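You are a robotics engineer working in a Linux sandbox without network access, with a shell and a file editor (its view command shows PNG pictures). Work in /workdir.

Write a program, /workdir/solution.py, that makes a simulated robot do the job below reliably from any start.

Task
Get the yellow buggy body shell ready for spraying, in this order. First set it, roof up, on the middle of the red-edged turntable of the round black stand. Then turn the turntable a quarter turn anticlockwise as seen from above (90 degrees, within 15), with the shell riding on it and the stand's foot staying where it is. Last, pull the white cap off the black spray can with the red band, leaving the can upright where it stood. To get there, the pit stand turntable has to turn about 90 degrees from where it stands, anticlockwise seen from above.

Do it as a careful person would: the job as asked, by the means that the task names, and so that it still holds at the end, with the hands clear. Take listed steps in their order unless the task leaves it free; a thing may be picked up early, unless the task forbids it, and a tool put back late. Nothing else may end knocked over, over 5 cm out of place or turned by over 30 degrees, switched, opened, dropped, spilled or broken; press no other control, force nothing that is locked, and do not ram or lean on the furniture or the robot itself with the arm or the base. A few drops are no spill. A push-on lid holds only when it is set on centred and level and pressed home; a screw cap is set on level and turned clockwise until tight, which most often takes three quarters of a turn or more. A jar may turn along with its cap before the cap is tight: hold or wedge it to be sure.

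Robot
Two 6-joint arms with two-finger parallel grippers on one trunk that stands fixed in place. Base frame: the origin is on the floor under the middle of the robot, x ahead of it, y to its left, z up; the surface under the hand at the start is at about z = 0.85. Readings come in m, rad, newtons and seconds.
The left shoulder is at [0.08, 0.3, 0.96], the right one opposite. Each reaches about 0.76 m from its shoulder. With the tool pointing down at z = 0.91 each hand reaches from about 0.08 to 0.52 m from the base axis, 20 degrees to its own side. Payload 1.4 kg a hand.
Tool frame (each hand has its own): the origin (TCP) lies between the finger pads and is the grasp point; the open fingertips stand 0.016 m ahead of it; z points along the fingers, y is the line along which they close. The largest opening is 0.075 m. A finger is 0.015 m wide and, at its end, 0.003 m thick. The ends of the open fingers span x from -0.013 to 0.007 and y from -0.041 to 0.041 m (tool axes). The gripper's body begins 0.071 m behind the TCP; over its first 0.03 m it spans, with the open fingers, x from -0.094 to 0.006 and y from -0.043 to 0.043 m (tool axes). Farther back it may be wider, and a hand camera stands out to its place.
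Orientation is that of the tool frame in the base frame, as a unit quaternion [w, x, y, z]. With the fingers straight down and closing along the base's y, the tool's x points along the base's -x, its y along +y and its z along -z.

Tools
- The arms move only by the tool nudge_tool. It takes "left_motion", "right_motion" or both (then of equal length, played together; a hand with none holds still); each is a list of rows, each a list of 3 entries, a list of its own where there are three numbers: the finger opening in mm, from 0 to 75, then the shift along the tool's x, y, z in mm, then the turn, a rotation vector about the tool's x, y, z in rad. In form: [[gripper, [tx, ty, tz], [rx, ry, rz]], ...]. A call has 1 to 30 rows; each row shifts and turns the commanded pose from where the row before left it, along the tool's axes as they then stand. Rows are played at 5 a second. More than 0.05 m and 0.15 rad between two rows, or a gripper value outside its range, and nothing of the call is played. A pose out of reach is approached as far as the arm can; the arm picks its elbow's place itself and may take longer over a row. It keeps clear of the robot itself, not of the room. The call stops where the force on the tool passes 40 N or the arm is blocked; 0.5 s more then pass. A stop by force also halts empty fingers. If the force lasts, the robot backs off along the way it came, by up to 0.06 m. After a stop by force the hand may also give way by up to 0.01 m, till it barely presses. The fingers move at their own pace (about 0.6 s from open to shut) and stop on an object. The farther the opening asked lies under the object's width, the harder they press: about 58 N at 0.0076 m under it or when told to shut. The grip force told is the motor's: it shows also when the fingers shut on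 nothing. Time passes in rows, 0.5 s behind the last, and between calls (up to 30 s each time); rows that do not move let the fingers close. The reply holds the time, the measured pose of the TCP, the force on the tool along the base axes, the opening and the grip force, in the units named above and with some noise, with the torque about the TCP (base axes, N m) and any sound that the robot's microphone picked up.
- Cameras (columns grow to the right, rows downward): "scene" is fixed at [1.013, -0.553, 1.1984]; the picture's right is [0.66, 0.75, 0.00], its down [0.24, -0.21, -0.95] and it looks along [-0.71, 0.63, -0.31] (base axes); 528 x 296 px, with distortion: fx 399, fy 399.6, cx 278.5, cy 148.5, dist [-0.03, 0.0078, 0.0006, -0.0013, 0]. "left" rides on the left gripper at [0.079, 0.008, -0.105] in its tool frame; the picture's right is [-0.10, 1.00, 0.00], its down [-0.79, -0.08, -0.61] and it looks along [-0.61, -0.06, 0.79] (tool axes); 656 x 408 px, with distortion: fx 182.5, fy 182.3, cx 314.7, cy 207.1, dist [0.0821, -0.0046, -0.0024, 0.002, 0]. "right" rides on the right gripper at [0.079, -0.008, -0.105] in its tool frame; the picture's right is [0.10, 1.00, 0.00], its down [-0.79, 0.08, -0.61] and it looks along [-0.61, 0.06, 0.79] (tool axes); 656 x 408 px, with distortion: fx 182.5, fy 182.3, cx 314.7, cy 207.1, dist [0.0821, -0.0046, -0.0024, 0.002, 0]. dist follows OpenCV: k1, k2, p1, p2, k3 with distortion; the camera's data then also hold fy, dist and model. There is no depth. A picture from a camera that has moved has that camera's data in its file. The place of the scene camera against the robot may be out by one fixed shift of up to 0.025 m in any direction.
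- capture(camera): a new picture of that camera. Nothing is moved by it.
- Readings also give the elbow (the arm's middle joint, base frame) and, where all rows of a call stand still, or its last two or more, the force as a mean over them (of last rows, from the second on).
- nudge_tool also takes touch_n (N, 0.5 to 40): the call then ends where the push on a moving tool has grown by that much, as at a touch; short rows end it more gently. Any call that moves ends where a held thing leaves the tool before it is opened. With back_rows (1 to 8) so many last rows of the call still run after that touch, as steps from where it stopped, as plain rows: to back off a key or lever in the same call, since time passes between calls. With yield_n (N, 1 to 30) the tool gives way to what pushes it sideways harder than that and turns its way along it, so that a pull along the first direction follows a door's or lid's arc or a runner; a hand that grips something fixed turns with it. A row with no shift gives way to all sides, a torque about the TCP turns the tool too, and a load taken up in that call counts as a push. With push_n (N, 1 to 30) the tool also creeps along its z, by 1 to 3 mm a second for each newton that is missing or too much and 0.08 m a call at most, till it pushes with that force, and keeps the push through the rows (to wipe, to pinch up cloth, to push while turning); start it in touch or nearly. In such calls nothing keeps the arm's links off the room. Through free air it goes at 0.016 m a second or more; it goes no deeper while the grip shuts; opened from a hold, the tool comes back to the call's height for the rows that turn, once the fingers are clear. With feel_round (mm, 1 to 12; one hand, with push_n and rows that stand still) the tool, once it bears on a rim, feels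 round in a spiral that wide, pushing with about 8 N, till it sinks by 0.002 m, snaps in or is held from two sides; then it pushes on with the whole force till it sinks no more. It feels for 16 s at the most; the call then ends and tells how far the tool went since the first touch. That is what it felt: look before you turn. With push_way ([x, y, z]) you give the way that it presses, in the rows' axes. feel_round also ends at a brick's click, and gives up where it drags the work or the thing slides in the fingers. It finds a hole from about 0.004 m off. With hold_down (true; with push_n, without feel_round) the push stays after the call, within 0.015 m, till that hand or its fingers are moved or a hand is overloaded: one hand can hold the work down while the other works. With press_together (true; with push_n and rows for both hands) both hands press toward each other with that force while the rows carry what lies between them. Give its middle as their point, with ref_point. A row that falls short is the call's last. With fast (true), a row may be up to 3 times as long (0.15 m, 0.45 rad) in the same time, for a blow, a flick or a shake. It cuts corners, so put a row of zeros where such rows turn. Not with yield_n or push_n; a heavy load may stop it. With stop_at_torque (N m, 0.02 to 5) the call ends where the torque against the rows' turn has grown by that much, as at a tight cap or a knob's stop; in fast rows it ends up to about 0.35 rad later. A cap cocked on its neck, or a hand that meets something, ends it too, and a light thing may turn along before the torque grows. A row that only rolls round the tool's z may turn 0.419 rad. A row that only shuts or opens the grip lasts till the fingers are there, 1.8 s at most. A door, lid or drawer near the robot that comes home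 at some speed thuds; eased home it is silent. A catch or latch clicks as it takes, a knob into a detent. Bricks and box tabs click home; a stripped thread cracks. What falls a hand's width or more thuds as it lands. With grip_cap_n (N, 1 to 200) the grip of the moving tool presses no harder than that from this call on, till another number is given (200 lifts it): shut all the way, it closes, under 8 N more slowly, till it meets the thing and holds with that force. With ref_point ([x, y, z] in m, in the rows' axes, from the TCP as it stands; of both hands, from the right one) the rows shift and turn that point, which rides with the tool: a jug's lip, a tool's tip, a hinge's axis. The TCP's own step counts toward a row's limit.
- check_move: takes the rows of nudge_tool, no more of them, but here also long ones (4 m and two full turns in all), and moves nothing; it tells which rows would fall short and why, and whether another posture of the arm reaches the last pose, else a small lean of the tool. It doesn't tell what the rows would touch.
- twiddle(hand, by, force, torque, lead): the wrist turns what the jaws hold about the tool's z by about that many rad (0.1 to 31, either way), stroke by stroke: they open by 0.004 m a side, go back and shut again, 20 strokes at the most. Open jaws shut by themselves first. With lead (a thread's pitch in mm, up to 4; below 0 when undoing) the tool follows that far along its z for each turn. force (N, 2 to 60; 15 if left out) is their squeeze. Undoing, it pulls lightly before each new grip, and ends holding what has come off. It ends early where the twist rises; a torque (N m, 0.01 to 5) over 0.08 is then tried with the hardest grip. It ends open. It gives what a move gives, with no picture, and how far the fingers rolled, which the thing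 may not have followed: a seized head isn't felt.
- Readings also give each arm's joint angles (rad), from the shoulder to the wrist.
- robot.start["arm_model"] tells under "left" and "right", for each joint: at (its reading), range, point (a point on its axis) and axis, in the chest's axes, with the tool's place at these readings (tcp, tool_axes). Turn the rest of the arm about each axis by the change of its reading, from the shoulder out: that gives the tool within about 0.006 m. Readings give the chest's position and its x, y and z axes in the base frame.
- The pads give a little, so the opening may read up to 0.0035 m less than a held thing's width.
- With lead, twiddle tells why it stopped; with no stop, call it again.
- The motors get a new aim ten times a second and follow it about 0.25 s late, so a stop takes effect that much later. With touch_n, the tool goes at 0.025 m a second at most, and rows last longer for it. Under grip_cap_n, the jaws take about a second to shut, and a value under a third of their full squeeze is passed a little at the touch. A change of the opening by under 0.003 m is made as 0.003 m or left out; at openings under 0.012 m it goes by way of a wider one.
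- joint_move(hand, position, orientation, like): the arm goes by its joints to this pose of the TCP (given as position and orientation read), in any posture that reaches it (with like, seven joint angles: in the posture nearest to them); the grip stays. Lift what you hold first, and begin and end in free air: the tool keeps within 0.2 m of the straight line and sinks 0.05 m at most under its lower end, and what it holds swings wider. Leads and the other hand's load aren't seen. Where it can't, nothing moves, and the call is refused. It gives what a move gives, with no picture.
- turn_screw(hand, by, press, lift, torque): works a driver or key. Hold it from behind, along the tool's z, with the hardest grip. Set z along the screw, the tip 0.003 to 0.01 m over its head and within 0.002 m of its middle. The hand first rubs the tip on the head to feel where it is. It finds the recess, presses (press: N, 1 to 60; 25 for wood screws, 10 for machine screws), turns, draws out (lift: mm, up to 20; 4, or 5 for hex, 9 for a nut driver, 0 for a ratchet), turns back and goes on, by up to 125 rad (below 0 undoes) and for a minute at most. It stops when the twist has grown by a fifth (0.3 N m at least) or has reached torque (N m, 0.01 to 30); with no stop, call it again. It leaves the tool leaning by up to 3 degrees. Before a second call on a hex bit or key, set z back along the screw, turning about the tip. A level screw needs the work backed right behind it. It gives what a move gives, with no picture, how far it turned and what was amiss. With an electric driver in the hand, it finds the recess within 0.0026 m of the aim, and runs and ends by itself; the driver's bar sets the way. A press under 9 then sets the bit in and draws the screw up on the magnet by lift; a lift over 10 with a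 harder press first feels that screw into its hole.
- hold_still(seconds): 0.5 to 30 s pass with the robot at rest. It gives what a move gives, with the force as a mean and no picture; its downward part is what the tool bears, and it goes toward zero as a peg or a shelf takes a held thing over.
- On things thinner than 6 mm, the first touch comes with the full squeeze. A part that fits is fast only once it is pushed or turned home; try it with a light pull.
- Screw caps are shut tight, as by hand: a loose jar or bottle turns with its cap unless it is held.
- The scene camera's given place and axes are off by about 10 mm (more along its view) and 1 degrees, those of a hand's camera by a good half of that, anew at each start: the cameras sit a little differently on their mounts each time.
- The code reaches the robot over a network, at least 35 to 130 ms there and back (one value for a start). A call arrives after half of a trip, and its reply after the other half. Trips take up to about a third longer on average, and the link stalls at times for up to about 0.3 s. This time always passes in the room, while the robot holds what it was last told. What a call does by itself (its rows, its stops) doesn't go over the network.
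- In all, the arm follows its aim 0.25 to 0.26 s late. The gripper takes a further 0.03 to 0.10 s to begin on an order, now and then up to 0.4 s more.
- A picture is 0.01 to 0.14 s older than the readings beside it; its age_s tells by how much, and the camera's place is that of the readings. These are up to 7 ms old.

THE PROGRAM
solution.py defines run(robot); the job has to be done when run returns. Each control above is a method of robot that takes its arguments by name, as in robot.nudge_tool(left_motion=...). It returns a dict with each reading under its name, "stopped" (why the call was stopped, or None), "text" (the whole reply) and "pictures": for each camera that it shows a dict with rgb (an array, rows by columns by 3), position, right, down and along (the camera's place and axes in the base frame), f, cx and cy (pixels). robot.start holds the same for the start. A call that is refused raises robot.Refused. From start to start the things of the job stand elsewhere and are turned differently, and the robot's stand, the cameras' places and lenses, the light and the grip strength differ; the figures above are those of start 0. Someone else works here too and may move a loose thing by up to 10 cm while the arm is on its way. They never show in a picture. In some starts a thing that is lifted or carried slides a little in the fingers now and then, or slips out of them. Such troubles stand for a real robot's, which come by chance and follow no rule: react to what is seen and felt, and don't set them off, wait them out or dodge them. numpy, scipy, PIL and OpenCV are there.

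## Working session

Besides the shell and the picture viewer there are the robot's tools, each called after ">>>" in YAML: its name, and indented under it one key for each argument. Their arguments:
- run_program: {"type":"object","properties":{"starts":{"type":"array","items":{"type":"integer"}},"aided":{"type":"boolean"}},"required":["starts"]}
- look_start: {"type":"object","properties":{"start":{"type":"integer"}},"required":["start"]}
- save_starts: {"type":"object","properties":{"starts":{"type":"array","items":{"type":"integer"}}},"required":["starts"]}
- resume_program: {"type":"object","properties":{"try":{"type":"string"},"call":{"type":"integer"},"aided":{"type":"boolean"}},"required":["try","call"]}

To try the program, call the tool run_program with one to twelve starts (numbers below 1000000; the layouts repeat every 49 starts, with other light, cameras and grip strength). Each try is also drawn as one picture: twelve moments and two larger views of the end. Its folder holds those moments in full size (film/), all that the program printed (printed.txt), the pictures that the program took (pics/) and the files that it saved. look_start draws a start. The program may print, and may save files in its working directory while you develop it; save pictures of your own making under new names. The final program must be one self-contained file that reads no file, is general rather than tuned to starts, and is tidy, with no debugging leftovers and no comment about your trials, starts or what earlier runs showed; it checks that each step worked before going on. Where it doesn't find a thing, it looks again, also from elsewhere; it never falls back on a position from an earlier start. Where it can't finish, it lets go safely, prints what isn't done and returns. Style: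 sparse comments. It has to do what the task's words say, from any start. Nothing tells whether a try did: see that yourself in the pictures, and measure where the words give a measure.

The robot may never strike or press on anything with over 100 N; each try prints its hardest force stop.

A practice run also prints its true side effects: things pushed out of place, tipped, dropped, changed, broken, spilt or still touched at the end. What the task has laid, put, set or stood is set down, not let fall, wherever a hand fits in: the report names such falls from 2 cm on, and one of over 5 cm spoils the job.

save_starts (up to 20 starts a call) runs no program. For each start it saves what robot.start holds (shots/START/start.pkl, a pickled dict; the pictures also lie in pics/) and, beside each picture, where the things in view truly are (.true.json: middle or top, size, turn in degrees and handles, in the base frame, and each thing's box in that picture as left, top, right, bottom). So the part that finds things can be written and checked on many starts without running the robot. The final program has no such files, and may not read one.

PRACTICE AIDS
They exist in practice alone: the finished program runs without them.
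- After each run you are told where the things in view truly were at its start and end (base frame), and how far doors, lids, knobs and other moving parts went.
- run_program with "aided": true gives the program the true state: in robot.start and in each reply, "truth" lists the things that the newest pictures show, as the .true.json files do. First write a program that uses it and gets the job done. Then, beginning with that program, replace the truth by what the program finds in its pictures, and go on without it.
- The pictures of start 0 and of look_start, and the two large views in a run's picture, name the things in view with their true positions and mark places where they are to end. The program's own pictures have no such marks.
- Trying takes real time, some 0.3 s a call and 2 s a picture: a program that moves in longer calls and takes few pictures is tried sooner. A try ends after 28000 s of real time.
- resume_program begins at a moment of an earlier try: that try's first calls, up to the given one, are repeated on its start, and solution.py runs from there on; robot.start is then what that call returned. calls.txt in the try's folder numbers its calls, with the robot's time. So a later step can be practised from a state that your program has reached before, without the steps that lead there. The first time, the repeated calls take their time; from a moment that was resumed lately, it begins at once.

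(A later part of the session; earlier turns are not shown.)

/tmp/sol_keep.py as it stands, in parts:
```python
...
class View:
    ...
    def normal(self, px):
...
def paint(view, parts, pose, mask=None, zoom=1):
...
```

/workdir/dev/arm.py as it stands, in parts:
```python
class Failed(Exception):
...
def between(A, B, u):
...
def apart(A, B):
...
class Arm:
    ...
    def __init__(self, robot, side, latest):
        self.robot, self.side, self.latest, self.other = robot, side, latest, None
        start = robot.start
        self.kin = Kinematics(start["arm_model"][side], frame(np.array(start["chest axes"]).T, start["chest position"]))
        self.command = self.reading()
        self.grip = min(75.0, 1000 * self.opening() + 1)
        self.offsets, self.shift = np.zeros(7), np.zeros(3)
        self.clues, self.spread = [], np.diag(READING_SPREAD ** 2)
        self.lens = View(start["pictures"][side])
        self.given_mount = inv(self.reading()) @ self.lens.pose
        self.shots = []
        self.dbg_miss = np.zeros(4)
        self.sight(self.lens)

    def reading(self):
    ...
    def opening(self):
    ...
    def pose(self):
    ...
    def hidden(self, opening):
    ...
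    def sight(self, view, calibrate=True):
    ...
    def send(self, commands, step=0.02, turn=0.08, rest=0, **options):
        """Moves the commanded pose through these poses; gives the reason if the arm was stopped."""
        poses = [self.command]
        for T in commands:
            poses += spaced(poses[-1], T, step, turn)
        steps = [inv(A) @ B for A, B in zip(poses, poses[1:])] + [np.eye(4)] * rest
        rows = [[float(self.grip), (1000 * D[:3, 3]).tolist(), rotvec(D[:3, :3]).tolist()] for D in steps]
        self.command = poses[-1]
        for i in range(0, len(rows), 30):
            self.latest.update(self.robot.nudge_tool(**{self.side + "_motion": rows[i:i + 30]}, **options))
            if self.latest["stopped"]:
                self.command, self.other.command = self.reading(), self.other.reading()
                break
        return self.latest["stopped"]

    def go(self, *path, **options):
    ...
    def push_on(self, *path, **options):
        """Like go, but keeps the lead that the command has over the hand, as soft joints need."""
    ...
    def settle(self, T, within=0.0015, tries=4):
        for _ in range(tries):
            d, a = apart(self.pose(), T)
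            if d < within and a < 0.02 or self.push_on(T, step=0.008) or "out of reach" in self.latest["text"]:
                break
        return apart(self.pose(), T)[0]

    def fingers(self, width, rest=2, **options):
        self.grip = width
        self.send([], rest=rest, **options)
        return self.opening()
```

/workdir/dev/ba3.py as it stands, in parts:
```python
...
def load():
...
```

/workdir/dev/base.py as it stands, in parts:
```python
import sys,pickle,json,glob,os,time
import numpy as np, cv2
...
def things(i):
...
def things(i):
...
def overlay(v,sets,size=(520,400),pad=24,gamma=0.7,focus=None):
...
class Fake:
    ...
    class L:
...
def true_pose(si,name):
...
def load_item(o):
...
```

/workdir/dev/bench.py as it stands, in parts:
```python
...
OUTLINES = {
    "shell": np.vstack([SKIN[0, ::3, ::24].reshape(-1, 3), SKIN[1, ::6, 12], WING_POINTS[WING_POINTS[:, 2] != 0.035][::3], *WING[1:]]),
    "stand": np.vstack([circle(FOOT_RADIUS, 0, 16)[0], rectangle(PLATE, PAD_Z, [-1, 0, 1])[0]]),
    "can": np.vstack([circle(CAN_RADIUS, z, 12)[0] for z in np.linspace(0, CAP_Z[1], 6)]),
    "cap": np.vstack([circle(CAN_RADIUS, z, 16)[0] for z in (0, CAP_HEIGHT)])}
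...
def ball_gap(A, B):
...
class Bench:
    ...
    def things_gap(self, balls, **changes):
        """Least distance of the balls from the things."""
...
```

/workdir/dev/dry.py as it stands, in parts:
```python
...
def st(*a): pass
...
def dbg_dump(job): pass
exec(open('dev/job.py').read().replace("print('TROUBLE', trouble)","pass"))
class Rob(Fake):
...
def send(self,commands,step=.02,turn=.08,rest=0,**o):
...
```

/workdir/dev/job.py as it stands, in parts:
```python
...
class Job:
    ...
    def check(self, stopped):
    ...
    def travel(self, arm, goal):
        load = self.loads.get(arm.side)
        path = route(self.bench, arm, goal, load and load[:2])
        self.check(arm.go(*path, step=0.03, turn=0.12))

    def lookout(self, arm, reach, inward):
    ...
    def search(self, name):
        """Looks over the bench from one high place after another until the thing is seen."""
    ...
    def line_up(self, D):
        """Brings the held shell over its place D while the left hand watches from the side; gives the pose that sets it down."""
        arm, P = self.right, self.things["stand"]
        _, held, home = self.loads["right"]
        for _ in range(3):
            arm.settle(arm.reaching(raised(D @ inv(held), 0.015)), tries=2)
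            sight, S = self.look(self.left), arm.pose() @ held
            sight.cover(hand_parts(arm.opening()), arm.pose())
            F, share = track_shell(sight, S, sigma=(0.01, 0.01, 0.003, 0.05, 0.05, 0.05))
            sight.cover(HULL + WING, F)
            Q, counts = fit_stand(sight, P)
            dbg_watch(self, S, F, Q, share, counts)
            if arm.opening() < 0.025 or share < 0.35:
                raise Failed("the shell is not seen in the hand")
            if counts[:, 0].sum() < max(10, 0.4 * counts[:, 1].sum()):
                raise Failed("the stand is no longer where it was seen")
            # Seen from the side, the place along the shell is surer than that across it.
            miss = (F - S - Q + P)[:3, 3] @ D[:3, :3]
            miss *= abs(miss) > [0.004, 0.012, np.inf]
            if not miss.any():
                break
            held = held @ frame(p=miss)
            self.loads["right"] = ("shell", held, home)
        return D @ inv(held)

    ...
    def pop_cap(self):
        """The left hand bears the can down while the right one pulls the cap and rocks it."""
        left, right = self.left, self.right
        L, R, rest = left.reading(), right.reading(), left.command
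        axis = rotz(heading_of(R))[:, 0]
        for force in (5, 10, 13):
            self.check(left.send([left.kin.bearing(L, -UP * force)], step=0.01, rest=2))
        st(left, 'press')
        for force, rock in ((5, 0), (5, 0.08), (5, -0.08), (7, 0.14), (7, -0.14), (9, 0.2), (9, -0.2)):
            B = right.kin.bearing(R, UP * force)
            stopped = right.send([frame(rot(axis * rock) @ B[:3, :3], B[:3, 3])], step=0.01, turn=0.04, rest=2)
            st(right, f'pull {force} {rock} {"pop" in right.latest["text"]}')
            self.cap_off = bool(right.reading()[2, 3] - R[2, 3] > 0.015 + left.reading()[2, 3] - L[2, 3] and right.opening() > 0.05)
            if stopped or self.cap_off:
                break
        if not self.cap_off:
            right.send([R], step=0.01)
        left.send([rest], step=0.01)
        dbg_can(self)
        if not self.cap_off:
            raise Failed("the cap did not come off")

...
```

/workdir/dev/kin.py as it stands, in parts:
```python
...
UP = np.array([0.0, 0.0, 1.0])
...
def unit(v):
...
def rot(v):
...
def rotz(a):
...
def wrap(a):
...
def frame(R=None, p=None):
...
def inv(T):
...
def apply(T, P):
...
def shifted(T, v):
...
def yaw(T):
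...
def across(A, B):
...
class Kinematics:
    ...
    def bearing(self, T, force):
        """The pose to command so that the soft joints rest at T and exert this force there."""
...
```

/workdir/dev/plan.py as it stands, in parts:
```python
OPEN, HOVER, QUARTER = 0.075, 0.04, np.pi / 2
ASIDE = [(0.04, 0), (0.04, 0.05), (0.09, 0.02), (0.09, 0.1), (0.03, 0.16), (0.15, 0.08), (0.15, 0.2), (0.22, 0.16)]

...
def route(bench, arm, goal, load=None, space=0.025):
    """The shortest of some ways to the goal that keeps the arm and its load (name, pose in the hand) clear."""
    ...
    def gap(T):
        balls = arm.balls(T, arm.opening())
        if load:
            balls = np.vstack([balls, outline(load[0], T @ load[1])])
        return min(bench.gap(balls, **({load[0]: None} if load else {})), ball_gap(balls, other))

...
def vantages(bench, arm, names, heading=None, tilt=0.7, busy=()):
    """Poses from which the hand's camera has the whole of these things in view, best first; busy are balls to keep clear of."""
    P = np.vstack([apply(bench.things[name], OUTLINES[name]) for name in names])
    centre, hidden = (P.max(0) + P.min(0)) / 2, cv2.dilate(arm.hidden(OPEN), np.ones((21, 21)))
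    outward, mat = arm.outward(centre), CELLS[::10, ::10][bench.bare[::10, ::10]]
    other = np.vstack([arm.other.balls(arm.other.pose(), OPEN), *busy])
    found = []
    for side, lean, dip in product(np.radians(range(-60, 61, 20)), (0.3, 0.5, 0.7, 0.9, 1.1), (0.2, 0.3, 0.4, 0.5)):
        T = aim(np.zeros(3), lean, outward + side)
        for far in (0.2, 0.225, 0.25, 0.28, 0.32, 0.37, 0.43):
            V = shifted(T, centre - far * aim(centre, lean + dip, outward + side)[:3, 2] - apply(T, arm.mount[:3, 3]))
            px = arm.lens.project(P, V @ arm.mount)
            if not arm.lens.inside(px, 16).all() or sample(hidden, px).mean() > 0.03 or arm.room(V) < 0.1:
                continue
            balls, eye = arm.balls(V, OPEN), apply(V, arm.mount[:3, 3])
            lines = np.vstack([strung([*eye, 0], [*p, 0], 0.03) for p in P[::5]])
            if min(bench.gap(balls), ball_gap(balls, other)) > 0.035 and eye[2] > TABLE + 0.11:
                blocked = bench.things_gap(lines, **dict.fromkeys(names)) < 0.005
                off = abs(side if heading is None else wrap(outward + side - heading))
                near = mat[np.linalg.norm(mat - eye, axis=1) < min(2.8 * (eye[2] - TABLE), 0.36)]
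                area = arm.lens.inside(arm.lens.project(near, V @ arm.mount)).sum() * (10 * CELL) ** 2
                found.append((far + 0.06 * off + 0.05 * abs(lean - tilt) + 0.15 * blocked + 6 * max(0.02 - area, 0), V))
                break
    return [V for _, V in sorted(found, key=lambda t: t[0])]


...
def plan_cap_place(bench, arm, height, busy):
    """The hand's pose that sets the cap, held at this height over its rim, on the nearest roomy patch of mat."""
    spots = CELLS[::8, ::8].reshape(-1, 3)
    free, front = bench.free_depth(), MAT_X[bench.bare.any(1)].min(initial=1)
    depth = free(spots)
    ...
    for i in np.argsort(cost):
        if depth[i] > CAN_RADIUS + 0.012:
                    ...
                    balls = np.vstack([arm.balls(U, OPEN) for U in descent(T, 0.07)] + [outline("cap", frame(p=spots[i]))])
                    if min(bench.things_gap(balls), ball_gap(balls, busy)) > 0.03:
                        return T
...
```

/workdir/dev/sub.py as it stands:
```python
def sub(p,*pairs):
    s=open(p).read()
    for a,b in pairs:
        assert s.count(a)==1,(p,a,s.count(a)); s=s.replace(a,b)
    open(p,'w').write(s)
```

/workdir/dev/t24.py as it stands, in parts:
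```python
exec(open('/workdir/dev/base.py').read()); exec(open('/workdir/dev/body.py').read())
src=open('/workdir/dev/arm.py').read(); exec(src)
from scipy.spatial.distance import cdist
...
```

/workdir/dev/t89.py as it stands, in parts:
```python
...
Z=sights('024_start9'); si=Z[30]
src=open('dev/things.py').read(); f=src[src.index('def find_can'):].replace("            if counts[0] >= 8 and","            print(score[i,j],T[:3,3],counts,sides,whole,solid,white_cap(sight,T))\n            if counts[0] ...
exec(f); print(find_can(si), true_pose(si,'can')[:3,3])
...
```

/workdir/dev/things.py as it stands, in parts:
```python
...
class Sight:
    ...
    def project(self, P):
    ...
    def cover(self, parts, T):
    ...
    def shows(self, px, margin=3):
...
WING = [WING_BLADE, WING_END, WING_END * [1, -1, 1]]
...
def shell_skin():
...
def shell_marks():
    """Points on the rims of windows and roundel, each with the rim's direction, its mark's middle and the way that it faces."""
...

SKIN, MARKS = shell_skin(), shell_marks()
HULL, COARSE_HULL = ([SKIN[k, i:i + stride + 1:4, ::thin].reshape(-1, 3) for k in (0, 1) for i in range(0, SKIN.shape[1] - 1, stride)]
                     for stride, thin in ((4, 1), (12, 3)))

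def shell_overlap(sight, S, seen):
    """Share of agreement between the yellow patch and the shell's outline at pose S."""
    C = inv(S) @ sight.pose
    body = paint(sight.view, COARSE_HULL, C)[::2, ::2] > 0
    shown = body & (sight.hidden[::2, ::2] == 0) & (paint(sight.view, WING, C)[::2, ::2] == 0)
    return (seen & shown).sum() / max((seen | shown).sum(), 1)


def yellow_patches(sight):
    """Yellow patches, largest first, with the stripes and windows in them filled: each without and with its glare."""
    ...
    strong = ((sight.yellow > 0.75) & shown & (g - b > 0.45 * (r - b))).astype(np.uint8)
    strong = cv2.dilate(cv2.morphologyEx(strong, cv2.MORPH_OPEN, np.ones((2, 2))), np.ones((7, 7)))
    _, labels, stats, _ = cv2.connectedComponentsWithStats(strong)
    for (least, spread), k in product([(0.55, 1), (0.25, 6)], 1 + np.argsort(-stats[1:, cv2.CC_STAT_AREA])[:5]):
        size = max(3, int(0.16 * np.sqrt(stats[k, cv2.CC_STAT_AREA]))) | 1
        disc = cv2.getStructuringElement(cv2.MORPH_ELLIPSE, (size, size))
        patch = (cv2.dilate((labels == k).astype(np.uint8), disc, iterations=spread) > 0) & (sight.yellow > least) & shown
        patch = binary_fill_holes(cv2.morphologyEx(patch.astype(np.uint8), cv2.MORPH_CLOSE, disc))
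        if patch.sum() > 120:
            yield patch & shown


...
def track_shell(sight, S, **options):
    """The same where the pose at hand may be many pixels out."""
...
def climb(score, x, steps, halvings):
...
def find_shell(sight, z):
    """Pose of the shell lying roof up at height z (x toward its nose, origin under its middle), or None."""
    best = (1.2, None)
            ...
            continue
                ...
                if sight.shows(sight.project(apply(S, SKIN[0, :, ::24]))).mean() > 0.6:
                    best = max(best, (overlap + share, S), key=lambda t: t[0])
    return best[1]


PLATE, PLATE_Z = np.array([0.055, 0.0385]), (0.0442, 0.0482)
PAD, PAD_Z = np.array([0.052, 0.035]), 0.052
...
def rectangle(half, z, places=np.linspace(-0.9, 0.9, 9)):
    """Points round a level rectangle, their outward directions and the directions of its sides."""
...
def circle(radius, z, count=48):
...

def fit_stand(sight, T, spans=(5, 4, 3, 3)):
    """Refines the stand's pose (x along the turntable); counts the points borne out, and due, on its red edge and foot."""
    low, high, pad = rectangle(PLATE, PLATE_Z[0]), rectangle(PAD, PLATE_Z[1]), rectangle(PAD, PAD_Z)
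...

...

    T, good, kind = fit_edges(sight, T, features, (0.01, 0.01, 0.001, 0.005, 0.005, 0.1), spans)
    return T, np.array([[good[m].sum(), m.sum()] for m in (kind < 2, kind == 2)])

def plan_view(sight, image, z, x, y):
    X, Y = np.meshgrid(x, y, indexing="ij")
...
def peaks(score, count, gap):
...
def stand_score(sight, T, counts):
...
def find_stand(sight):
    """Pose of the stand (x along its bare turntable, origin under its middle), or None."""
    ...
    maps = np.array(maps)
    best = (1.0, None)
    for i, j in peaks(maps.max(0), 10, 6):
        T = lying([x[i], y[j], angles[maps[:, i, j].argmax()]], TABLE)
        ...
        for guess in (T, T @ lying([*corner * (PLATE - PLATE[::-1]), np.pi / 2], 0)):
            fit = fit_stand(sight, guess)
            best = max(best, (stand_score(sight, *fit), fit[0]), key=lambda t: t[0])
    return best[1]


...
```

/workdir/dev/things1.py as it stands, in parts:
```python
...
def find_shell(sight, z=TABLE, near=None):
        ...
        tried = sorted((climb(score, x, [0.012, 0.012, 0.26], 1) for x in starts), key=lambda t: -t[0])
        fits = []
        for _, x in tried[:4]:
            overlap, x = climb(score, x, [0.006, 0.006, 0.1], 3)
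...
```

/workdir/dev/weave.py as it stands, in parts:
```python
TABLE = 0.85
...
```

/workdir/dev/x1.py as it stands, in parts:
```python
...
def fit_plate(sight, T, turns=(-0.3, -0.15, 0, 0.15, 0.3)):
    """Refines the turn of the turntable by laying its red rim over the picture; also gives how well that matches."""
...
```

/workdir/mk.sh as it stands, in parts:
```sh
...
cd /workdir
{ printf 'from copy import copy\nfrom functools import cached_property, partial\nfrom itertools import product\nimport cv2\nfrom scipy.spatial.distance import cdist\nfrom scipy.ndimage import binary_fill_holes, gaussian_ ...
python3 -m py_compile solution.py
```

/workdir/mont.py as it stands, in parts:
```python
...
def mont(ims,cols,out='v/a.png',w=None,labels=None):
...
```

```bash
cd /workdir; export OMP_NUM_THREADS=1; python3 - <<'E'
import sys; sys.path.insert(0,'dev')
from sub import sub
sub('dev/things.py',
('''def fit_stand(sight, T, spans=(5, 4, 3, 3)):
    """Refines the stand's pose (x along the turntable); counts the points borne out, and due, on its red edge and foot."""''',
'''def fit_stand(sight, T, spans=(5, 4, 3, 3), turn=1e-4):
    """Refines the stand's place; counts the points borne out, and due, on its red edge and on its foot."""'''),
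('(0.01, 0.01, 0.001, 0.005, 0.005, 0.1), spans)','(0.01, 0.01, 0.001, 0.005, 0.005, turn), spans)'),
('''def plan_view(''','''def fit_plate(sight, T, turns=(-0.15, 0, 0.15)):
    """Refines the turn of the turntable by laying its red rim over the picture; also gives the match and the pixels it rests on."""
    around = sight.project(apply(T, np.vstack([circle(0.075, z, 24)[0] for z in (0.035, 0.06)])))
    (x0, y0), (x1, y1) = (np.clip(a, 0, sight.view.size).astype(int) for a in (around.min(0), around.max(0) + 1))
    shown = sight.hidden[y0:y1, x0:x1] == 0
    if shown.sum() < 50:
        return T, 0.0, 0.0
    r, g, b = sight.view.rgb[y0:y1, x0:x1].astype(np.float32).transpose(2, 0, 1)
    seen = np.maximum(np.minimum(r - g - np.median(r - g), r - b - np.median(r - b)), 0) * shown
    seen = np.minimum(seen, np.percentile(seen, 99))
    boxes = [np.vstack([rectangle(half, z, [1])[0] for z in span]) for half, span in ((PLATE, PLATE_Z), (PAD, (PLATE_Z[1], PAD_Z)))]

    def rim(x):
        mask = np.zeros(4 * np.array(seen.shape), np.uint8)
        for box, value in zip(boxes, (255, 0)):
            px = sight.project(apply(shifted(T, x[:3]) @ frame(rotz(x[3])), box))
            cv2.fillConvexPoly(mask, cv2.convexHull(((px - [x0, y0] + 0.375) * 64).astype(np.int32)), value, shift=4)
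        return cv2.GaussianBlur(cv2.resize(mask, seen.shape[::-1], interpolation=cv2.INTER_AREA) / np.float32(255), (0, 0), 0.7) * shown

    def score(x):
        drawn = rim(x)
        return (drawn * seen).sum() / np.sqrt((drawn ** 2).sum() * (seen ** 2).sum() + 1e-6) - ((x[:3] / [0.017, 0.017, 0.009]) ** 2).sum()

    match, x = max((climb(score, [0, 0, 0, a], [0.002, 0.002, 0.001, 0.08], 3) for a in turns), key=lambda t: t[0])
    return T @ frame(rotz(x[3])), match, rim(x).sum()


def plan_view('''),
('''    best = (1.0, None)
    for i, j in peaks(maps.max(0), 10, 6):''','''    fits = []
    for i, j in peaks(maps.max(0), 10, 6):'''),
('''            fit = fit_stand(sight, guess)
            best = max(best, (stand_score(sight, *fit), fit[0]), key=lambda t: t[0])
    return best[1]
''','''            fits.append(fit_stand(sight, guess, turn=0.1))
    best = (1.25, None)
    for T, _ in sorted(fits, key=lambda fit: -stand_score(sight, *fit))[:3]:
        T, match, _ = fit_plate(sight, T, np.add.outer([0, np.pi / 2], [-0.2, 0, 0.2]).ravel())
        T, counts = fit_stand(sight, T)
        DBG.append((round(match, 2), round(stand_score(sight, T, counts), 2), counts.tolist(), T))
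        best = max(best, (match + stand_score(sight, T, counts) / 2, T), key=lambda t: t[0])
    return best[1]
DBG = []
'''))
E
cat > dev/t98.py <<'E'
exec(open('/workdir/dev/base.py').read())
S=pickle.load(open('/workdir/dev/set_bare.pkl','rb')); A=pickle.load(open('/workdir/dev/set.pkl','rb'))[::9]
rows=[]
for tag,SS in (('bare',S),('any',A)):
  for n,o in enumerate(SS):
    si=load_item(o); U=true_pose(si,'stand'); DBG.clear(); find_stand(si)
    cov=np.hypot(*(np.array(si.z['truth']['buggy body shell']['centre'])-U[:3,3])[:2])<0.14
    for m,s,c,T in DBG: rows.append((tag,n,cov,m,s,c,across(T,U)*1000,np.degrees(wrap(2*(yaw(T)-yaw(U)))/2)))
pickle.dump(rows,open('/workdir/dev/rows.pkl','wb'))
E
time python3 dev/t98.py; python3 - <<'E'
import pickle,numpy as np
R=pickle.load(open('/workdir/dev/rows.pkl','rb'))
best={}
for r in R:
    k=r[:2]
    if k not in best or r[3]+r[4]/2>best[k][3]+best[k][4]/2: best[k]=r
good=[r for r in best.values() if r[6]<25 and abs(r[7])<4]; bad=[r for r in best.values() if not(r[6]<25 and abs(r[7])<4)]
f=lambda r:(r[0],r[1],int(r[2]),float(r[3]),float(r[4]),r[5],round(r[6]),round(r[7]))
print('bad'); [print(f(r)) for r in sorted(bad,key=lambda r:-(r[3]+r[4]/2))[:14]]
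print('good bare'); [print(f(r)) for r in sorted([g for g in good if g[0]=='bare'],key=lambda r:(r[3]+r[4]/2))[:12]]
print([f(r) for r in bad if r[0]=='bare'])
E
```

```text
bad
('any', 49, 0, 0.97, 0.58, [[14, 15], [0, 8]], 18, 90)
('any', 81, 0, 0.96, 0.5, [[12, 13], [0, 9]], 15, -88)
('any', 47, 0, 0.82, 0.43, [[7, 14], [2, 7]], 27, 15)
('any', 23, 0, 0.78, 0.42, [[10, 36], [12, 20]], 7, -5)
('any', 89, 1, 0.36, 1.14, [[5, 18], [18, 19]], 3, 61)
('any', 39, 0, 0.52, 0.65, [[13, 18], [2, 18]], 126, 15)
('any', 31, 1, 0.44, 0.78, [[6, 36], [11, 15]], 5, -50)
('any', 40, 0, 0.67, 0.32, [[19, 36], [9, 21]], 8, -90)
('any', 57, 0, 0.41, 0.82, [[9, 18], [9, 20]], 173, 9)
('any', 88, 1, 0.37, 0.88, [[4, 36], [17, 20]], 5, 68)
('any', 77, 1, 0.53, 0.49, [[12, 36], [4, 19]], 289, -75)
('any', 22, 0, 0.52, 0.5, [[12, 16], [0, 7]], 113, -83)
('any', 84, 1, 0.54, 0.38, [[6, 18], [3, 20]], 238, 11)
('any', 42, 0, 0.56, 0.33, [[8, 16], [0, 12]], 128, 5)
good bare
('bare', 28, 0, 0.72, 0.37, [[9, 36], [10, 20]], 4, -4)
('bare', 71, 0, 0.59, 1.02, [[13, 24], [15, 20]], 6, -1)
('bare', 90, 0, 0.52, 1.17, [[22, 36], [15, 20]], 5, 0)
('bare', 56, 0, 0.57, 1.08, [[6, 18], [17, 20]], 17, 0)
('bare', 14, 0, 0.55, 1.12, [[16, 36], [15, 20]], 4, 1)
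('bare', 57, 0, 0.59, 1.09, [[8, 18], [15, 19]], 14, 0)
('bare', 19, 0, 0.64, 1.02, [[7, 18], [14, 19]], 4, 1)
('bare', 4, 0, 0.55, 1.25, [[22, 36], [14, 20]], 4, 1)
('bare', 7, 0, 0.56, 1.23, [[21, 36], [15, 20]], 3, 1)
('bare', 79, 0, 0.58, 1.2, [[6, 18], [18, 19]], 14, 1)
('bare', 100, 0, 0.67, 1.02, [[2, 18], [16, 17]], 9, 2)
('bare', 10, 0, 0.56, 1.26, [[24, 36], [14, 20]], 4, 0)
[('bare', 18, 0, 0.31, 0.23, [[9, 36], [1, 19]], 171, -82), ('bare', 20, 0, 0.33, 0.25, [[7, 36], [1, 14]], 214, -82), ('bare', 33, 0, 0.44, 0.39, [[14, 28], [0, 20]], 124, -10), ('bare', 34, 0, 0.37, 0.39, [[14, 36], [0, 18]], 177, -64), ('bare', 47, 0, 0.56, -0.4, [[2, 4], [0, 1]], 364, -30), ('bare', 86, 0, 0.27, -0.02, [[3, 36], [0, 20]], 149, -55)]
real	3m25.708s
user	3m24.765s
sys	0m0.199s
```

```bash
cd /workdir; export OMP_NUM_THREADS=1; python3 - <<'E'
import sys; sys.path.insert(0,'dev')
from sub import sub
sub('dev/things.py',('best = (1.25, None)\n    for T, _','best = (1.05, None)\n    for T, _'),
('''        DBG.append((round(match, 2), round(stand_score(sight, T, counts), 2), counts.tolist(), T))
        best = max(best, (match + stand_score(sight, T, counts) / 2, T), key=lambda t: t[0])
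    return best[1]
DBG = []
''','''        if counts[1, 0] >= 8:
            best = max(best, (match + stand_score(sight, T, counts) / 2, T), key=lambda t: t[0])
    return best[1]
'''))
E
cat > dev/t99.py <<'E'
exec(open('/workdir/dev/base.py').read())
A=pickle.load(open('/workdir/dev/set.pkl','rb')); rng=np.random.default_rng(0); rows=[]; seen=set(); keep=[]
for n,o in enumerate(A):
    z=o[3]; t=z['truth']; P=np.array(t['pit stand turntable']['centre']); sh=np.array(t['buggy body shell']['centre'])
    if np.hypot(*(P-sh)[:2])>0.03 or abs(sh[2]-.924)>.002 or z['opening']<0.07 or np.linalg.norm(P-z['pose'][:3,3])>0.42: continue
    key=(o[0].split('start')[1],tuple((z['pose'][:3,3]/0.03).round()),round(t['pit stand turntable']['now']/20))
    if key in seen: continue
    si=load_item(o); U=true_pose(si,'stand'); S=true_pose(si,'shell')
    if si.shows(si.project(np.vstack([apply(U,OUTLINES['stand']),apply(S,OUTLINES['shell'])])),8).mean()<0.95: continue
    seen.add(key); keep.append(o)
    F,share=track_shell(si,S); si.cover(HULL+WING,F)
    Q,c=fit_stand(si,shifted(U,(F-S)[:3,3]*[1,1,0])@frame(rotz(rng.normal(0,.08))),spans=(8,6,4,3))
    Q,m,a=fit_plate(si,Q); Q2,c2=fit_stand(si,Q)
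    rows.append((n,np.degrees(np.arctan2(*apply(inv(S),si.pose[:3,3])[1::-1])),share,np.degrees(wrap(yaw(F)-yaw(S))),m,a,np.degrees(wrap(yaw(Q)-yaw(U))),c2[1,0],*((inv(F)@Q2-inv(S)@U)[:2,3]*1000)))
pickle.dump(keep,open('/workdir/dev/set_cov.pkl','wb'))
R=np.array(rows); np.save('/workdir/dev/cov.npy',R); print(len(R))
for lo,hi in ((0,.4),(.4,.6),(.6,.8),(.8,1)):
    m=(R[:,4]>=lo)&(R[:,4]<hi)
    for a0,a1 in ((0,40),(40,1e4)):
        k=m&(R[:,5]>=a0)&(R[:,5]<a1)
        if k.any(): print(lo,a0,k.sum(),np.percentile(abs(R[k,6]),[50,90,100]).round(1))
for lo,hi in ((0,25),(25,60),(60,120),(120,155),(155,181)):
    k=(abs(R[:,1])>=lo)&(abs(R[:,1])<hi); print('view',lo,k.sum(),'share',np.percentile(R[k,2],[0,50]).round(2),'yaw',np.percentile(abs(R[k,3]),[50,90,100]).round(1),'dx',np.percentile(abs(R[k,8]),[50,90,100]).round(1),'dy',np.percentile(abs(R[k,9]),[50,90,100]).round(1),'match',np.median(R[k,4]).round(2))
E
python3 dev/t99.py
```

```text
75
0 0 1 [2. 2. 2.]
0.4 0 1 [0.7 0.7 0.7]
0.4 40 9 [1.  2.1 2.4]
0.6 40 21 [ 1.7  3.2 15.3]
0.8 40 43 [1.  2.9 6.3]
view 0 16 share [0.6 0.8] yaw [0.2 0.6 1.6] dx [1.5 2.9 4.6] dy [0.4 0.9 1.8] match 0.86
view 25 5 share [0.54 0.84] yaw [0.6 1.3 1.6] dx [1.4 3.1 4.1] dy [0.2 1.  1.3] match 0.94
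view 60 28 share [0.47 0.68] yaw [0.6 2.6 3.1] dx [0.6 2.  4.8] dy [1.2 3.8 5.1] match 0.91
view 120 16 share [0.32 0.65] yaw [0.8 2.1 3.8] dx [0.5 3.1 6.1] dy [0.8 1.5 1.8] match 0.8
view 155 10 share [0.27 0.55] yaw [0.2 0.8 0.8] dx [2.9 3.7 4.5] dy [1.6 2.6 4.6] match 0.74
```

```bash
cd /workdir; export OMP_NUM_THREADS=1; python3 - <<'E'
import sys; sys.path.insert(0,'dev')
from sub import sub
sub('dev/things.py',
('''    body = paint(sight.view, COARSE_HULL, C)[::2, ::2] > 0
    shown = body & (sight.hidden[::2, ::2] == 0) & (paint(sight.view, WING, C)[::2, ::2] == 0)
    return (seen & shown).sum() / max((seen | shown).sum(), 1)
''','''    body = paint(sight.view, COARSE_HULL, C)[::2, ::2] > 0
    shown = paint(sight.view, WING + [OPEN_TAIL] * int(C[0, 3] < -0.09), C)[::2, ::2] + sight.hidden[::2, ::2] == 0
    return (seen & body & shown).sum() / max((seen & (shown | ~body) | body & shown).sum(), 1)
'''),
('''SKIN, MARKS = shell_skin(), shell_marks()
''','''SKIN, MARKS = shell_skin(), shell_marks()
OPEN_TAIL = SKIN[:, -1].reshape(-1, 3)
'''),
('''    strong = cv2.dilate(cv2.morphologyEx(strong, cv2.MORPH_OPEN, np.ones((2, 2))), np.ones((7, 7)))
    _, labels, stats, _ = cv2.connectedComponentsWithStats(strong)
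    for (least, spread), k in product([(0.55, 1), (0.25, 6)], 1 + np.argsort(-stats[1:, cv2.CC_STAT_AREA])[:5]):
        size = max(3, int(0.16 * np.sqrt(stats[k, cv2.CC_STAT_AREA]))) | 1
        disc = cv2.getStructuringElement(cv2.MORPH_ELLIPSE, (size, size))
        patch = (cv2.dilate((labels == k).astype(np.uint8), disc, iterations=spread) > 0) & (sight.yellow > least) & shown
        patch = binary_fill_holes(cv2.morphologyEx(patch.astype(np.uint8), cv2.MORPH_CLOSE, disc))
        if patch.sum() > 120:
            yield patch & shown
''','''    strong = cv2.morphologyEx(strong, cv2.MORPH_OPEN, np.ones((2, 2)))
    for bridge, least, spread in ((7, 0.55, 1), (7, 0.25, 6), (25, 0.35, 1)):
        _, labels, stats, _ = cv2.connectedComponentsWithStats(cv2.dilate(strong, np.ones((bridge, bridge))))
        for k in 1 + np.argsort(-stats[1:, cv2.CC_STAT_AREA])[:4]:
            size = max(3, int(0.16 * np.sqrt(stats[k, cv2.CC_STAT_AREA]))) | 1
            disc = cv2.getStructuringElement(cv2.MORPH_ELLIPSE, (size, size))
            patch = (cv2.dilate((labels == k).astype(np.uint8), disc, iterations=spread) > 0) & (sight.yellow > least) & shown
            patch = binary_fill_holes(cv2.morphologyEx(patch.astype(np.uint8), cv2.MORPH_CLOSE, disc))
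            if patch.sum() > 120:
                yield patch & shown
'''),
('''    """Pose of the shell lying roof up at height z (x toward its nose, origin under its middle), or None."""''',
'''    """Score and pose of the shell lying roof up at height z (x toward its nose, origin under its middle); the pose may be None."""'''),
('''                    best = max(best, (overlap + share, S), key=lambda t: t[0])
    return best[1]
''','''                    best = max(best, (overlap + share, S), key=lambda t: t[0])
    return best
'''))
E
cat > dev/t100.py <<'E'
exec(open('/workdir/dev/base.py').read())
part=int(sys.argv[1]); A=pickle.load(open('/workdir/dev/set.pkl','rb')); seen=set(); rows=[]; c=0
for n,o in enumerate(A):
    z=o[3]; t=z['truth']['buggy body shell']; sh=np.array(t['centre'])
    if t['tilt']>2 or min(abs(sh[2]-.924),abs(sh[2]-.872))>.002 or z['opening']<0.07 or np.linalg.norm(sh-z['pose'][:3,3])>0.5: continue
    key=(o[0].split('start')[1],tuple((z['pose'][:3,3]/0.08).round()),round(t['yaw']/30))
    if key in seen: continue
    si=load_item(o); S=true_pose(si,'shell')
    if si.shows(si.project(apply(S,OUTLINES['shell'])),8).mean()<0.95: continue
    seen.add(key); c+=1
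    if c%2!=part: continue
    up=sh[2]>.9; t0=time.time(); (a,T),(b,W)=find_shell(si,TABLE+PAD_Z*up),find_shell(si,TABLE+PAD_Z*(1-up))
    rows.append((n,up,np.degrees(np.arctan2(*apply(inv(S),si.pose[:3,3])[1::-1])),np.linalg.norm(sh-z['pose'][:3,3]),a,b,np.nan if T is None else across(T,S)*1000,np.nan if T is None else np.degrees(wrap(yaw(T)-yaw(S))),time.time()-t0))
np.save(f'/workdir/dev/sh{part}.npy',np.array(rows))
E
python3 dev/t100.py 0 & python3 dev/t100.py 1; wait; python3 - <<'E'
import numpy as np
np.set_printoptions(precision=2,suppress=True,linewidth=200)
R=np.vstack([np.load(f'/workdir/dev/sh{p}.npy') for p in (0,1)]); print(len(R),R[:,8].mean())
print('miss/wrong'); print(R[~(R[:,6]<25)|(abs(R[:,7])>5)][:,:8])
print('level margin',np.percentile((R[:,4]-R[:,5])[R[:,5]>1.2],[0,5,25,50]),(R[:,5]>1.2).sum()); print(R[(R[:,5]>1.2)&(R[:,4]-R[:,5]<.12)][:,:8])
E
```

```text
Still running in the background as job /tmp/bash_jobs.1000/296f5b365fc2 (pid 8155).
```

```bash
cd /workdir; python3 - <<'E'
import sys; sys.path.insert(0,'dev')
from sub import sub
sub('dev/arm.py',
('''        self.shots = []
        self.dbg_miss''','''        self.shots, self.fell_short = [], False
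        self.dbg_miss'''),
('''            if self.latest["stopped"]:
                self.command, self.other.command = self.reading(), self.other.reading()
                break
''','''            # A row that falls short ends the call, and the command stays where the arm could get to.
            short = re.search(r"out of reach.*?\\(row (\\d+):.*?short by ([\\d.]+) m", self.latest["text"])
            self.fell_short = bool(short)
            if short:
                A, B = (poses[min(i + int(short[1]) - k, len(poses) - 1)] for k in (0, 1))
                self.command = between(A, B, min(float(short[2]) / max(apart(A, B)[0], 1e-4), 1))
            if self.latest["stopped"]:
                self.command, self.other.command = self.reading(), self.other.reading()
            if short or self.latest["stopped"]:
                break
'''),
('''self.push_on(T, step=0.008) or "out of reach" in self.latest["text"]:''','''self.push_on(T, step=0.008) or self.fell_short:'''),
('''    def fingers(self''','''    def bearing(self, R, force, lead):
        """The command that exerts this force at the read pose R, or as much of it as this lead gives."""
        return self.kin.bearing(R, force * min(1, lead / apart(R, self.kin.bearing(R, force))[0]))

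    def fingers(self'''))
sub('dev/plan.py',
('''        return min(bench.gap(balls, **({load[0]: None} if load else {})), ball_gap(balls, other))''',
'''        return min(bench.gap(balls, **({load[0]: None} if load else {})), ball_gap(balls, other) - ARM_SPACE)'''),
('''ASIDE = [''','''ARM_SPACE = 0.03  # the robot keeps its arms about this much farther apart than they need
ASIDE = ['''),
('''min(bench.gap(balls), ball_gap(balls, other)) > 0.035 and''','''min(bench.gap(balls), ball_gap(balls, other) - ARM_SPACE) > 0.035 and'''),
('''                found.append((far + 0.06 * off + 0.05 * abs(lean - tilt) + 0.15 * blocked + 6 * max(0.02 - area, 0), V))''',
'''                from_behind = max(-unit((eye - centre)[:2]) @ bench.things["shell"][:2, 0], 0) ** 4 if "shell" in names else 0
                found.append((far + 0.06 * off + 0.05 * abs(lean - tilt) + 0.15 * blocked + 6 * max(0.02 - area, 0) + 0.08 * from_behind, V))'''),
('''min(bench.things_gap(balls), ball_gap(balls, busy)) > 0.03:''','''min(bench.things_gap(balls), ball_gap(balls, busy) - ARM_SPACE) > 0.03:'''))
sub('dev/job.py',
('''        path = route(self.bench, arm, goal, load and load[:2])
        self.check(arm.go(*path, step=0.03, turn=0.12))
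''','''        for _ in range(3):
            self.check(arm.go(*route(self.bench, arm, goal, load and load[:2]), step=0.03, turn=0.12))
            if apart(arm.command, arm.reading())[0] > 0.025:
                arm.command = arm.reading()
            if apart(arm.pose(), goal)[0] < 0.03:
                return
        raise Failed(f"the {arm.side} hand does not get to its place")

    def arrive(self, arm, T, **options):
        if arm.settle(T, **options) > 0.01:
            raise Failed(f"the {arm.side} hand does not get to its place")
'''),
('''        for force in (5, 10, 13):
            self.check(left.send([left.kin.bearing(L, -UP * force)], step=0.01, rest=2))
        st(left, 'press')
        for force, rock in ((5, 0), (5, 0.08), (5, -0.08), (7, 0.14), (7, -0.14), (9, 0.2), (9, -0.2)):
            B = right.kin.bearing(R, UP * force)
            stopped = right.send([frame(rot(axis * rock) @ B[:3, :3], B[:3, 3])], step=0.01, turn=0.04, rest=2)
            st(right, f'pull {force} {rock} {"pop" in right.latest["text"]}')
            self.cap_off = bool(right.reading()[2, 3] - R[2, 3] > 0.015 + left.reading()[2, 3] - L[2, 3] and right.opening() > 0.05)
            if stopped or self.cap_off:
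                break
''','''        stopped = None
        for rock in (0, 0.08, -0.08, 0.14, -0.14, 0.2, -0.2, 0.27, -0.27):
            # A command that leads the hand by much more than 0.05 m at a light load counts as a blocked arm.
            if stopped or not rock:
                press = left.bearing(L, -13 * UP, 0.05 if stopped else 0.085)
                stopped = left.send([press], step=0.01, turn=0.04, rest=2)
                st(left, 'press')
            B = right.bearing(R, 5 * UP, 0.048)
            stopped = stopped or right.send([frame(rot(axis * rock) @ B[:3, :3], B[:3, 3])], step=0.01, turn=0.04, rest=2)
            st(right, f'pull {rock} {"pop" in right.latest["text"]}')
            self.cap_off = bool(right.reading()[2, 3] - R[2, 3] > 0.015 + left.reading()[2, 3] - L[2, 3] and right.opening() > 0.05)
            if self.cap_off or right.opening() < 0.05:
                break
'''))
E
sed -i "s/printf 'from copy import copy/printf 'import re\\\\nfrom copy import copy/" mk.sh; sed -i 's/^import sys,pickle/import re,sys,pickle/' dev/base.py; cat mk.sh; cat dev/dry.py
```

```text
#!/bin/bash
cd /workdir
{ printf 'import re\nfrom copy import copy\nfrom functools import cached_property, partial\nfrom itertools import product\nimport cv2\nfrom scipy.spatial.distance import cdist\nfrom scipy.ndimage import binary_fill_holes, gaussian_filter1d\nfrom scipy.spatial import cKDTree\n'; for f in kin cam weave edges hand body things arm bench plan dbg "$@"; do cat dev/$f.py; printf '\n\n'; done; } > solution.py
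python3 -m py_compile solution.py
"""Dry run of the whole job with perfect sight: finds plans and routes that fail. usage: dry.py SEED MOVE STARTS"""
exec(open('dev/base.py').read())
import traceback
LOG=[]
def say(*a): LOG.append(' '.join(map(str,a)))
def st(*a): pass
dbg_spot=dbg_watch=dbg_offset=dbg_push=dbg_can=lambda *a:None
def dbg_dump(job): pass
exec(open('dev/job.py').read().replace("print('TROUBLE', trouble)","pass"))
class Rob(Fake):
    class Refused(Exception): pass
class S_:
    levelled=True
    def __init__(s,arm): s.pose=arm.pose()@arm.mount; s.view=arm.lens
    def cover(s,*a): pass
    def project(s,P): return s.view.project(P,s.pose)
    def shows(s,px,m=3): return s.view.inside(px,m)
track_shell=lambda sight,S,**k:(S,1.)
fit_stand=lambda sight,T,**k:(T,np.array([[20,20],[15,15]]))
track_can=lambda sight,C,capped=True:C
CUR={}
def put(arm,T):
    x,y,z,w=Rotation.from_matrix(T[:3,:3]).as_quat(); arm.latest[arm.side+'_orientation']=[w,x,y,z]; arm.latest[arm.side+'_position']=T[:3,3].copy()
def send(self,commands,step=.02,turn=.08,rest=0,**o):
    job=CUR['job']; poses=[self.command]
    for T in commands: poses+=spaced(poses[-1],T,max(step,.012),turn)
    who=[f.name for f in traceback.extract_stack() if f.filename=='<string>' and f.name in Job.__dict__][-2:]
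    for T in poses[1:]:
        put(self,T); room=self.kin.solve(T)[1]
        if room<CUR['room'][0]: CUR['room']=(round(room,3),self.side,who,[f.lineno for f in traceback.extract_stack() if f.filename=='<string>' and f.name in Job.__dict__][-1],T[:3,3].round(3),round(np.degrees(tilt_of(T))))
        if 'travel' in who or 'survey' in who:
            b=self.balls(self.pose(),self.opening()); load=job.loads.get(self.side)
            g=min(CUR['B'].changed(**job.things).gap(b,**({load[0]:None} if load else {})),ball_gap(b,self.other.balls(self.other.pose(),self.other.opening())))
            if g<CUR['gap'][0]: CUR['gap']=(round(g,3),self.side,who)
    self.command=poses[-1]; CUR['t']+=.2*(len(poses)+rest)+.5; self.latest['stopped']=None; self.latest['text']=''
    w=self.grip/1000
    if w==0:
        if 'pinch_shell' in who: w=.044
        elif 'take' in who: w=.064
        elif self.opening()<.07: w=self.opening()
    self.latest[self.side+'_opening']=w
Arm.send=send
def look(self,arm,calibrate=False): CUR['looks']+=1; rebare(self); return S_(arm)
def rebare(job):
    B=CUR['B']; b=job.bench; b.left_end=B.left_end
    if CUR['looks']<=2 or True:
        t=B.changed(**job.things); t.eyes={**B.eyes,**b.eyes}; m=CUR['mat'].copy()
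        for n in t.things:
            if n!='cap' and n not in [l[0] for l in job.loads.values()]: m&=~t.footprint(n,.006,True)
        b.bare|=m
Job.look=look
def spot(self,sight,name):
    T=self.things.get(name,CUR['B'].things[name])
    if not sight.shows(sight.project(apply(T,OUTLINES[name]))).mean()>.8: return False
    self.things[name]=T; self.bench.eyes[name]=sight.pose[:3,3]; return True
Job.spot=spot
Bench.note=lambda *a,**k:None
def pop_cap(self):
    self.cap_off=True; self.right.send([raised(self.right.command,.02)])
Job.pop_cap=pop_cap
def layout(i,seed,move):
    rng=np.random.default_rng(seed*1000+i); B,_,_=world(i); s=B.things['stand'][:3,3]
    X,Y=CELLS[...,0]-s[0],CELLS[...,1]-s[1]; rect=lambda x0,x1,y0,y1:(X>x0)&(X<x1)&(Y>y0)&(Y<y1)
    mat=rect(-.175,.3,-.65,.39)&~rect(.135,1,-.5,-.27)&~rect(.09,.16,-.04,.15)&~rect(.13,1,.17,1)&~rect(.18,1,-.14,-.085)
    moved=''
    for name in ([] if move=='-' else [rng.choice(move.split(','))]):
        for _ in range(200):
            a=rng.uniform(0,2*np.pi); d=rng.uniform(.03,.1)*np.array([np.cos(a),np.sin(a),0]); T=shifted(B.things[name],d)@frame(rotz(rng.normal(0,.2)))
            if name=='can': T=frame(p=T[:3,3])
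            o=outline(name,T); o2=np.vstack([o,*[o+[*e,0,0] for e in .01*SIDES]])
            if sample(mat.astype(np.uint8),on_map(o2[:,:3])).all() and B.things_gap(o,**{name:None})>.02: B.things[name]=T; moved=f'{name}{(d[:2]*100).round()}'; break
    return B,mat,rng,moved
def dry(i,seed,move):
    B,mat,rng,moved=layout(i,seed,move); del LOG[:]
    job=Job(Rob(i)); CUR.update(job=job,B=B,mat=mat,room=(9,),gap=(9,),t=0,looks=0); job.left.latest['time_s']=0
    for A in (job.left,job.right):
        A.dbg=(0,0); A.offsets=np.zeros(7); A.shift=np.zeros(3); T0=A.pose(); A.offsets=rng.normal(0,1,7)*READING_SPREAD[:7]; A.shift=np.array([*(T0-A.pose())[:2,3],rng.normal(-.001,.002)])
    t=time.time(); res='ok'
    try:
        for step in (job.survey,job.set_shell,job.turn_plate,job.pull_cap,job.restore_can,job.review):
            job.attempt(step,2)
        job.park(job.left); job.park(job.right)
    except Failed as e: res=f'FAILED {step.__name__}: {e} @'+'/'.join(f.name for f in traceback.extract_tb(e.__traceback__)[3:])
    notes=[l[:60] for l in LOG if l.startswith(('TROUBLE','SHIFT','plan None'))]
    print(i,moved,res,f'{CUR["t"]:.0f}s cpu {time.time()-t:.0f}',*(['room',CUR['room']] if CUR['room'][0]<.0 else []),*(['gap',CUR['gap']] if CUR['gap'][0]<.003 else []),notes or '',flush=True)
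    return job
if __name__=='__main__':
    for i in ([int(a) for a in sys.argv[3:]]): dry(i,int(sys.argv[1]),sys.argv[2])
```

```bash
cat /tmp/bash_jobs.1000/296f5b365fc2/stdout /tmp/bash_jobs.1000/296f5b365fc2/stderr
```

```text
150 7.709854912757874
miss/wrong
[[  14.      1.    141.29    0.45    1.2     1.2      nan     nan]
 [ 186.      1.    -26.33    0.45    1.2     1.2      nan     nan]
 [ 266.      0.     30.87    0.39    1.2     1.2      nan     nan]
 [ 286.      1.    139.17    0.49    1.46    1.2     9.65  155.05]
 [ 644.      1.    148.59    0.44    1.2     1.2      nan     nan]
 [ 724.      1.    131.01    0.42    1.2     1.21     nan     nan]
 [ 791.      1.   -178.91    0.32    1.2     1.31     nan     nan]
 [ 802.      1.   -177.8     0.21    1.2     1.2      nan     nan]
 [ 809.      1.    162.48    0.29    1.2     1.2      nan     nan]
 [ 816.      1.    -21.78    0.39    1.29    1.31   24.93   -8.18]
 [ 127.      1.     -9.83    0.49    1.2     1.2      nan     nan]
 [ 188.      1.    -26.94    0.47    1.2     1.2      nan     nan]
 [ 282.      1.    147.83    0.45    1.21    1.2     4.8     6.9 ]
 [ 578.      1.    161.55    0.44    1.2     1.2      nan     nan]
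 [ 664.      1.    144.23    0.48    1.2     1.2      nan     nan]
 [ 722.      1.    142.57    0.43    1.2     1.2      nan     nan]
 [ 740.      1.    158.38    0.49    1.2     1.2      nan     nan]
 [ 792.      1.    162.68    0.37    1.2     1.2      nan     nan]
 [ 797.      1.    162.76    0.38    1.2     1.2      nan     nan]]
level margin [-0.11 -0.04  0.21  0.33] 16
[[ 724.      1.    131.01    0.42    1.2     1.21     nan     nan]
 [ 791.      1.   -178.91    0.32    1.2     1.31     nan     nan]
 [ 816.      1.    -21.78    0.39    1.29    1.31   24.93   -8.18]]
```

```bash
cd /workdir; export OMP_NUM_THREADS=1; cat > dev/t101.py <<'E'
exec(open('/workdir/dev/base.py').read())
A=pickle.load(open('/workdir/dev/set.pkl','rb')); ims=[]
for n in map(int,sys.argv[1:]):
    si=load_item(A[n]); S=true_pose(si,'shell'); F,share=track_shell(si,S); ps=list(yellow_patches(si)); ov=[shell_overlap(si,F,p[::2,::2]) for p in ps]
    print(n,len(ps),np.round(max(ov),2),int(np.argmax(ov)),round(share,2),round(across(F,S)*1000))
    f=si.project(apply(S,OUTLINES['shell'])); ims.append(overlay(si.view,[f[:1]],size=(260,200),focus=f))
    v=copy(si.view); v.rgb=np.dstack([si.yellow*255,ps[np.argmax(ov)]*255,paint(si.view,COARSE_HULL,inv(F)@si.pose)*255]).astype(np.uint8); ims.append(overlay(v,[f[:1]],size=(260,200),focus=f))
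mont(ims,6,w=260)
E
python3 dev/t101.py 14 186 266 644 724 791 802 809 816 127 578 792
```

```text
14 3 0.0 0 0.03 6
186 4 0.46 3 0.35 14
266 11 0.37 0 0.67 4
644 8 0.59 2 0.43 5
724 6 0.45 4 0.32 8
791 6 0.56 4 0.48 3
802 10 0.44 3 0.43 6
809 8 0.68 7 0.33 3
816 7 0.62 2 0.6 11
127 3 0.0 0 0.08 5
578 5 0.31 2 0.26 9
792 11 0.53 9 0.53 4
```

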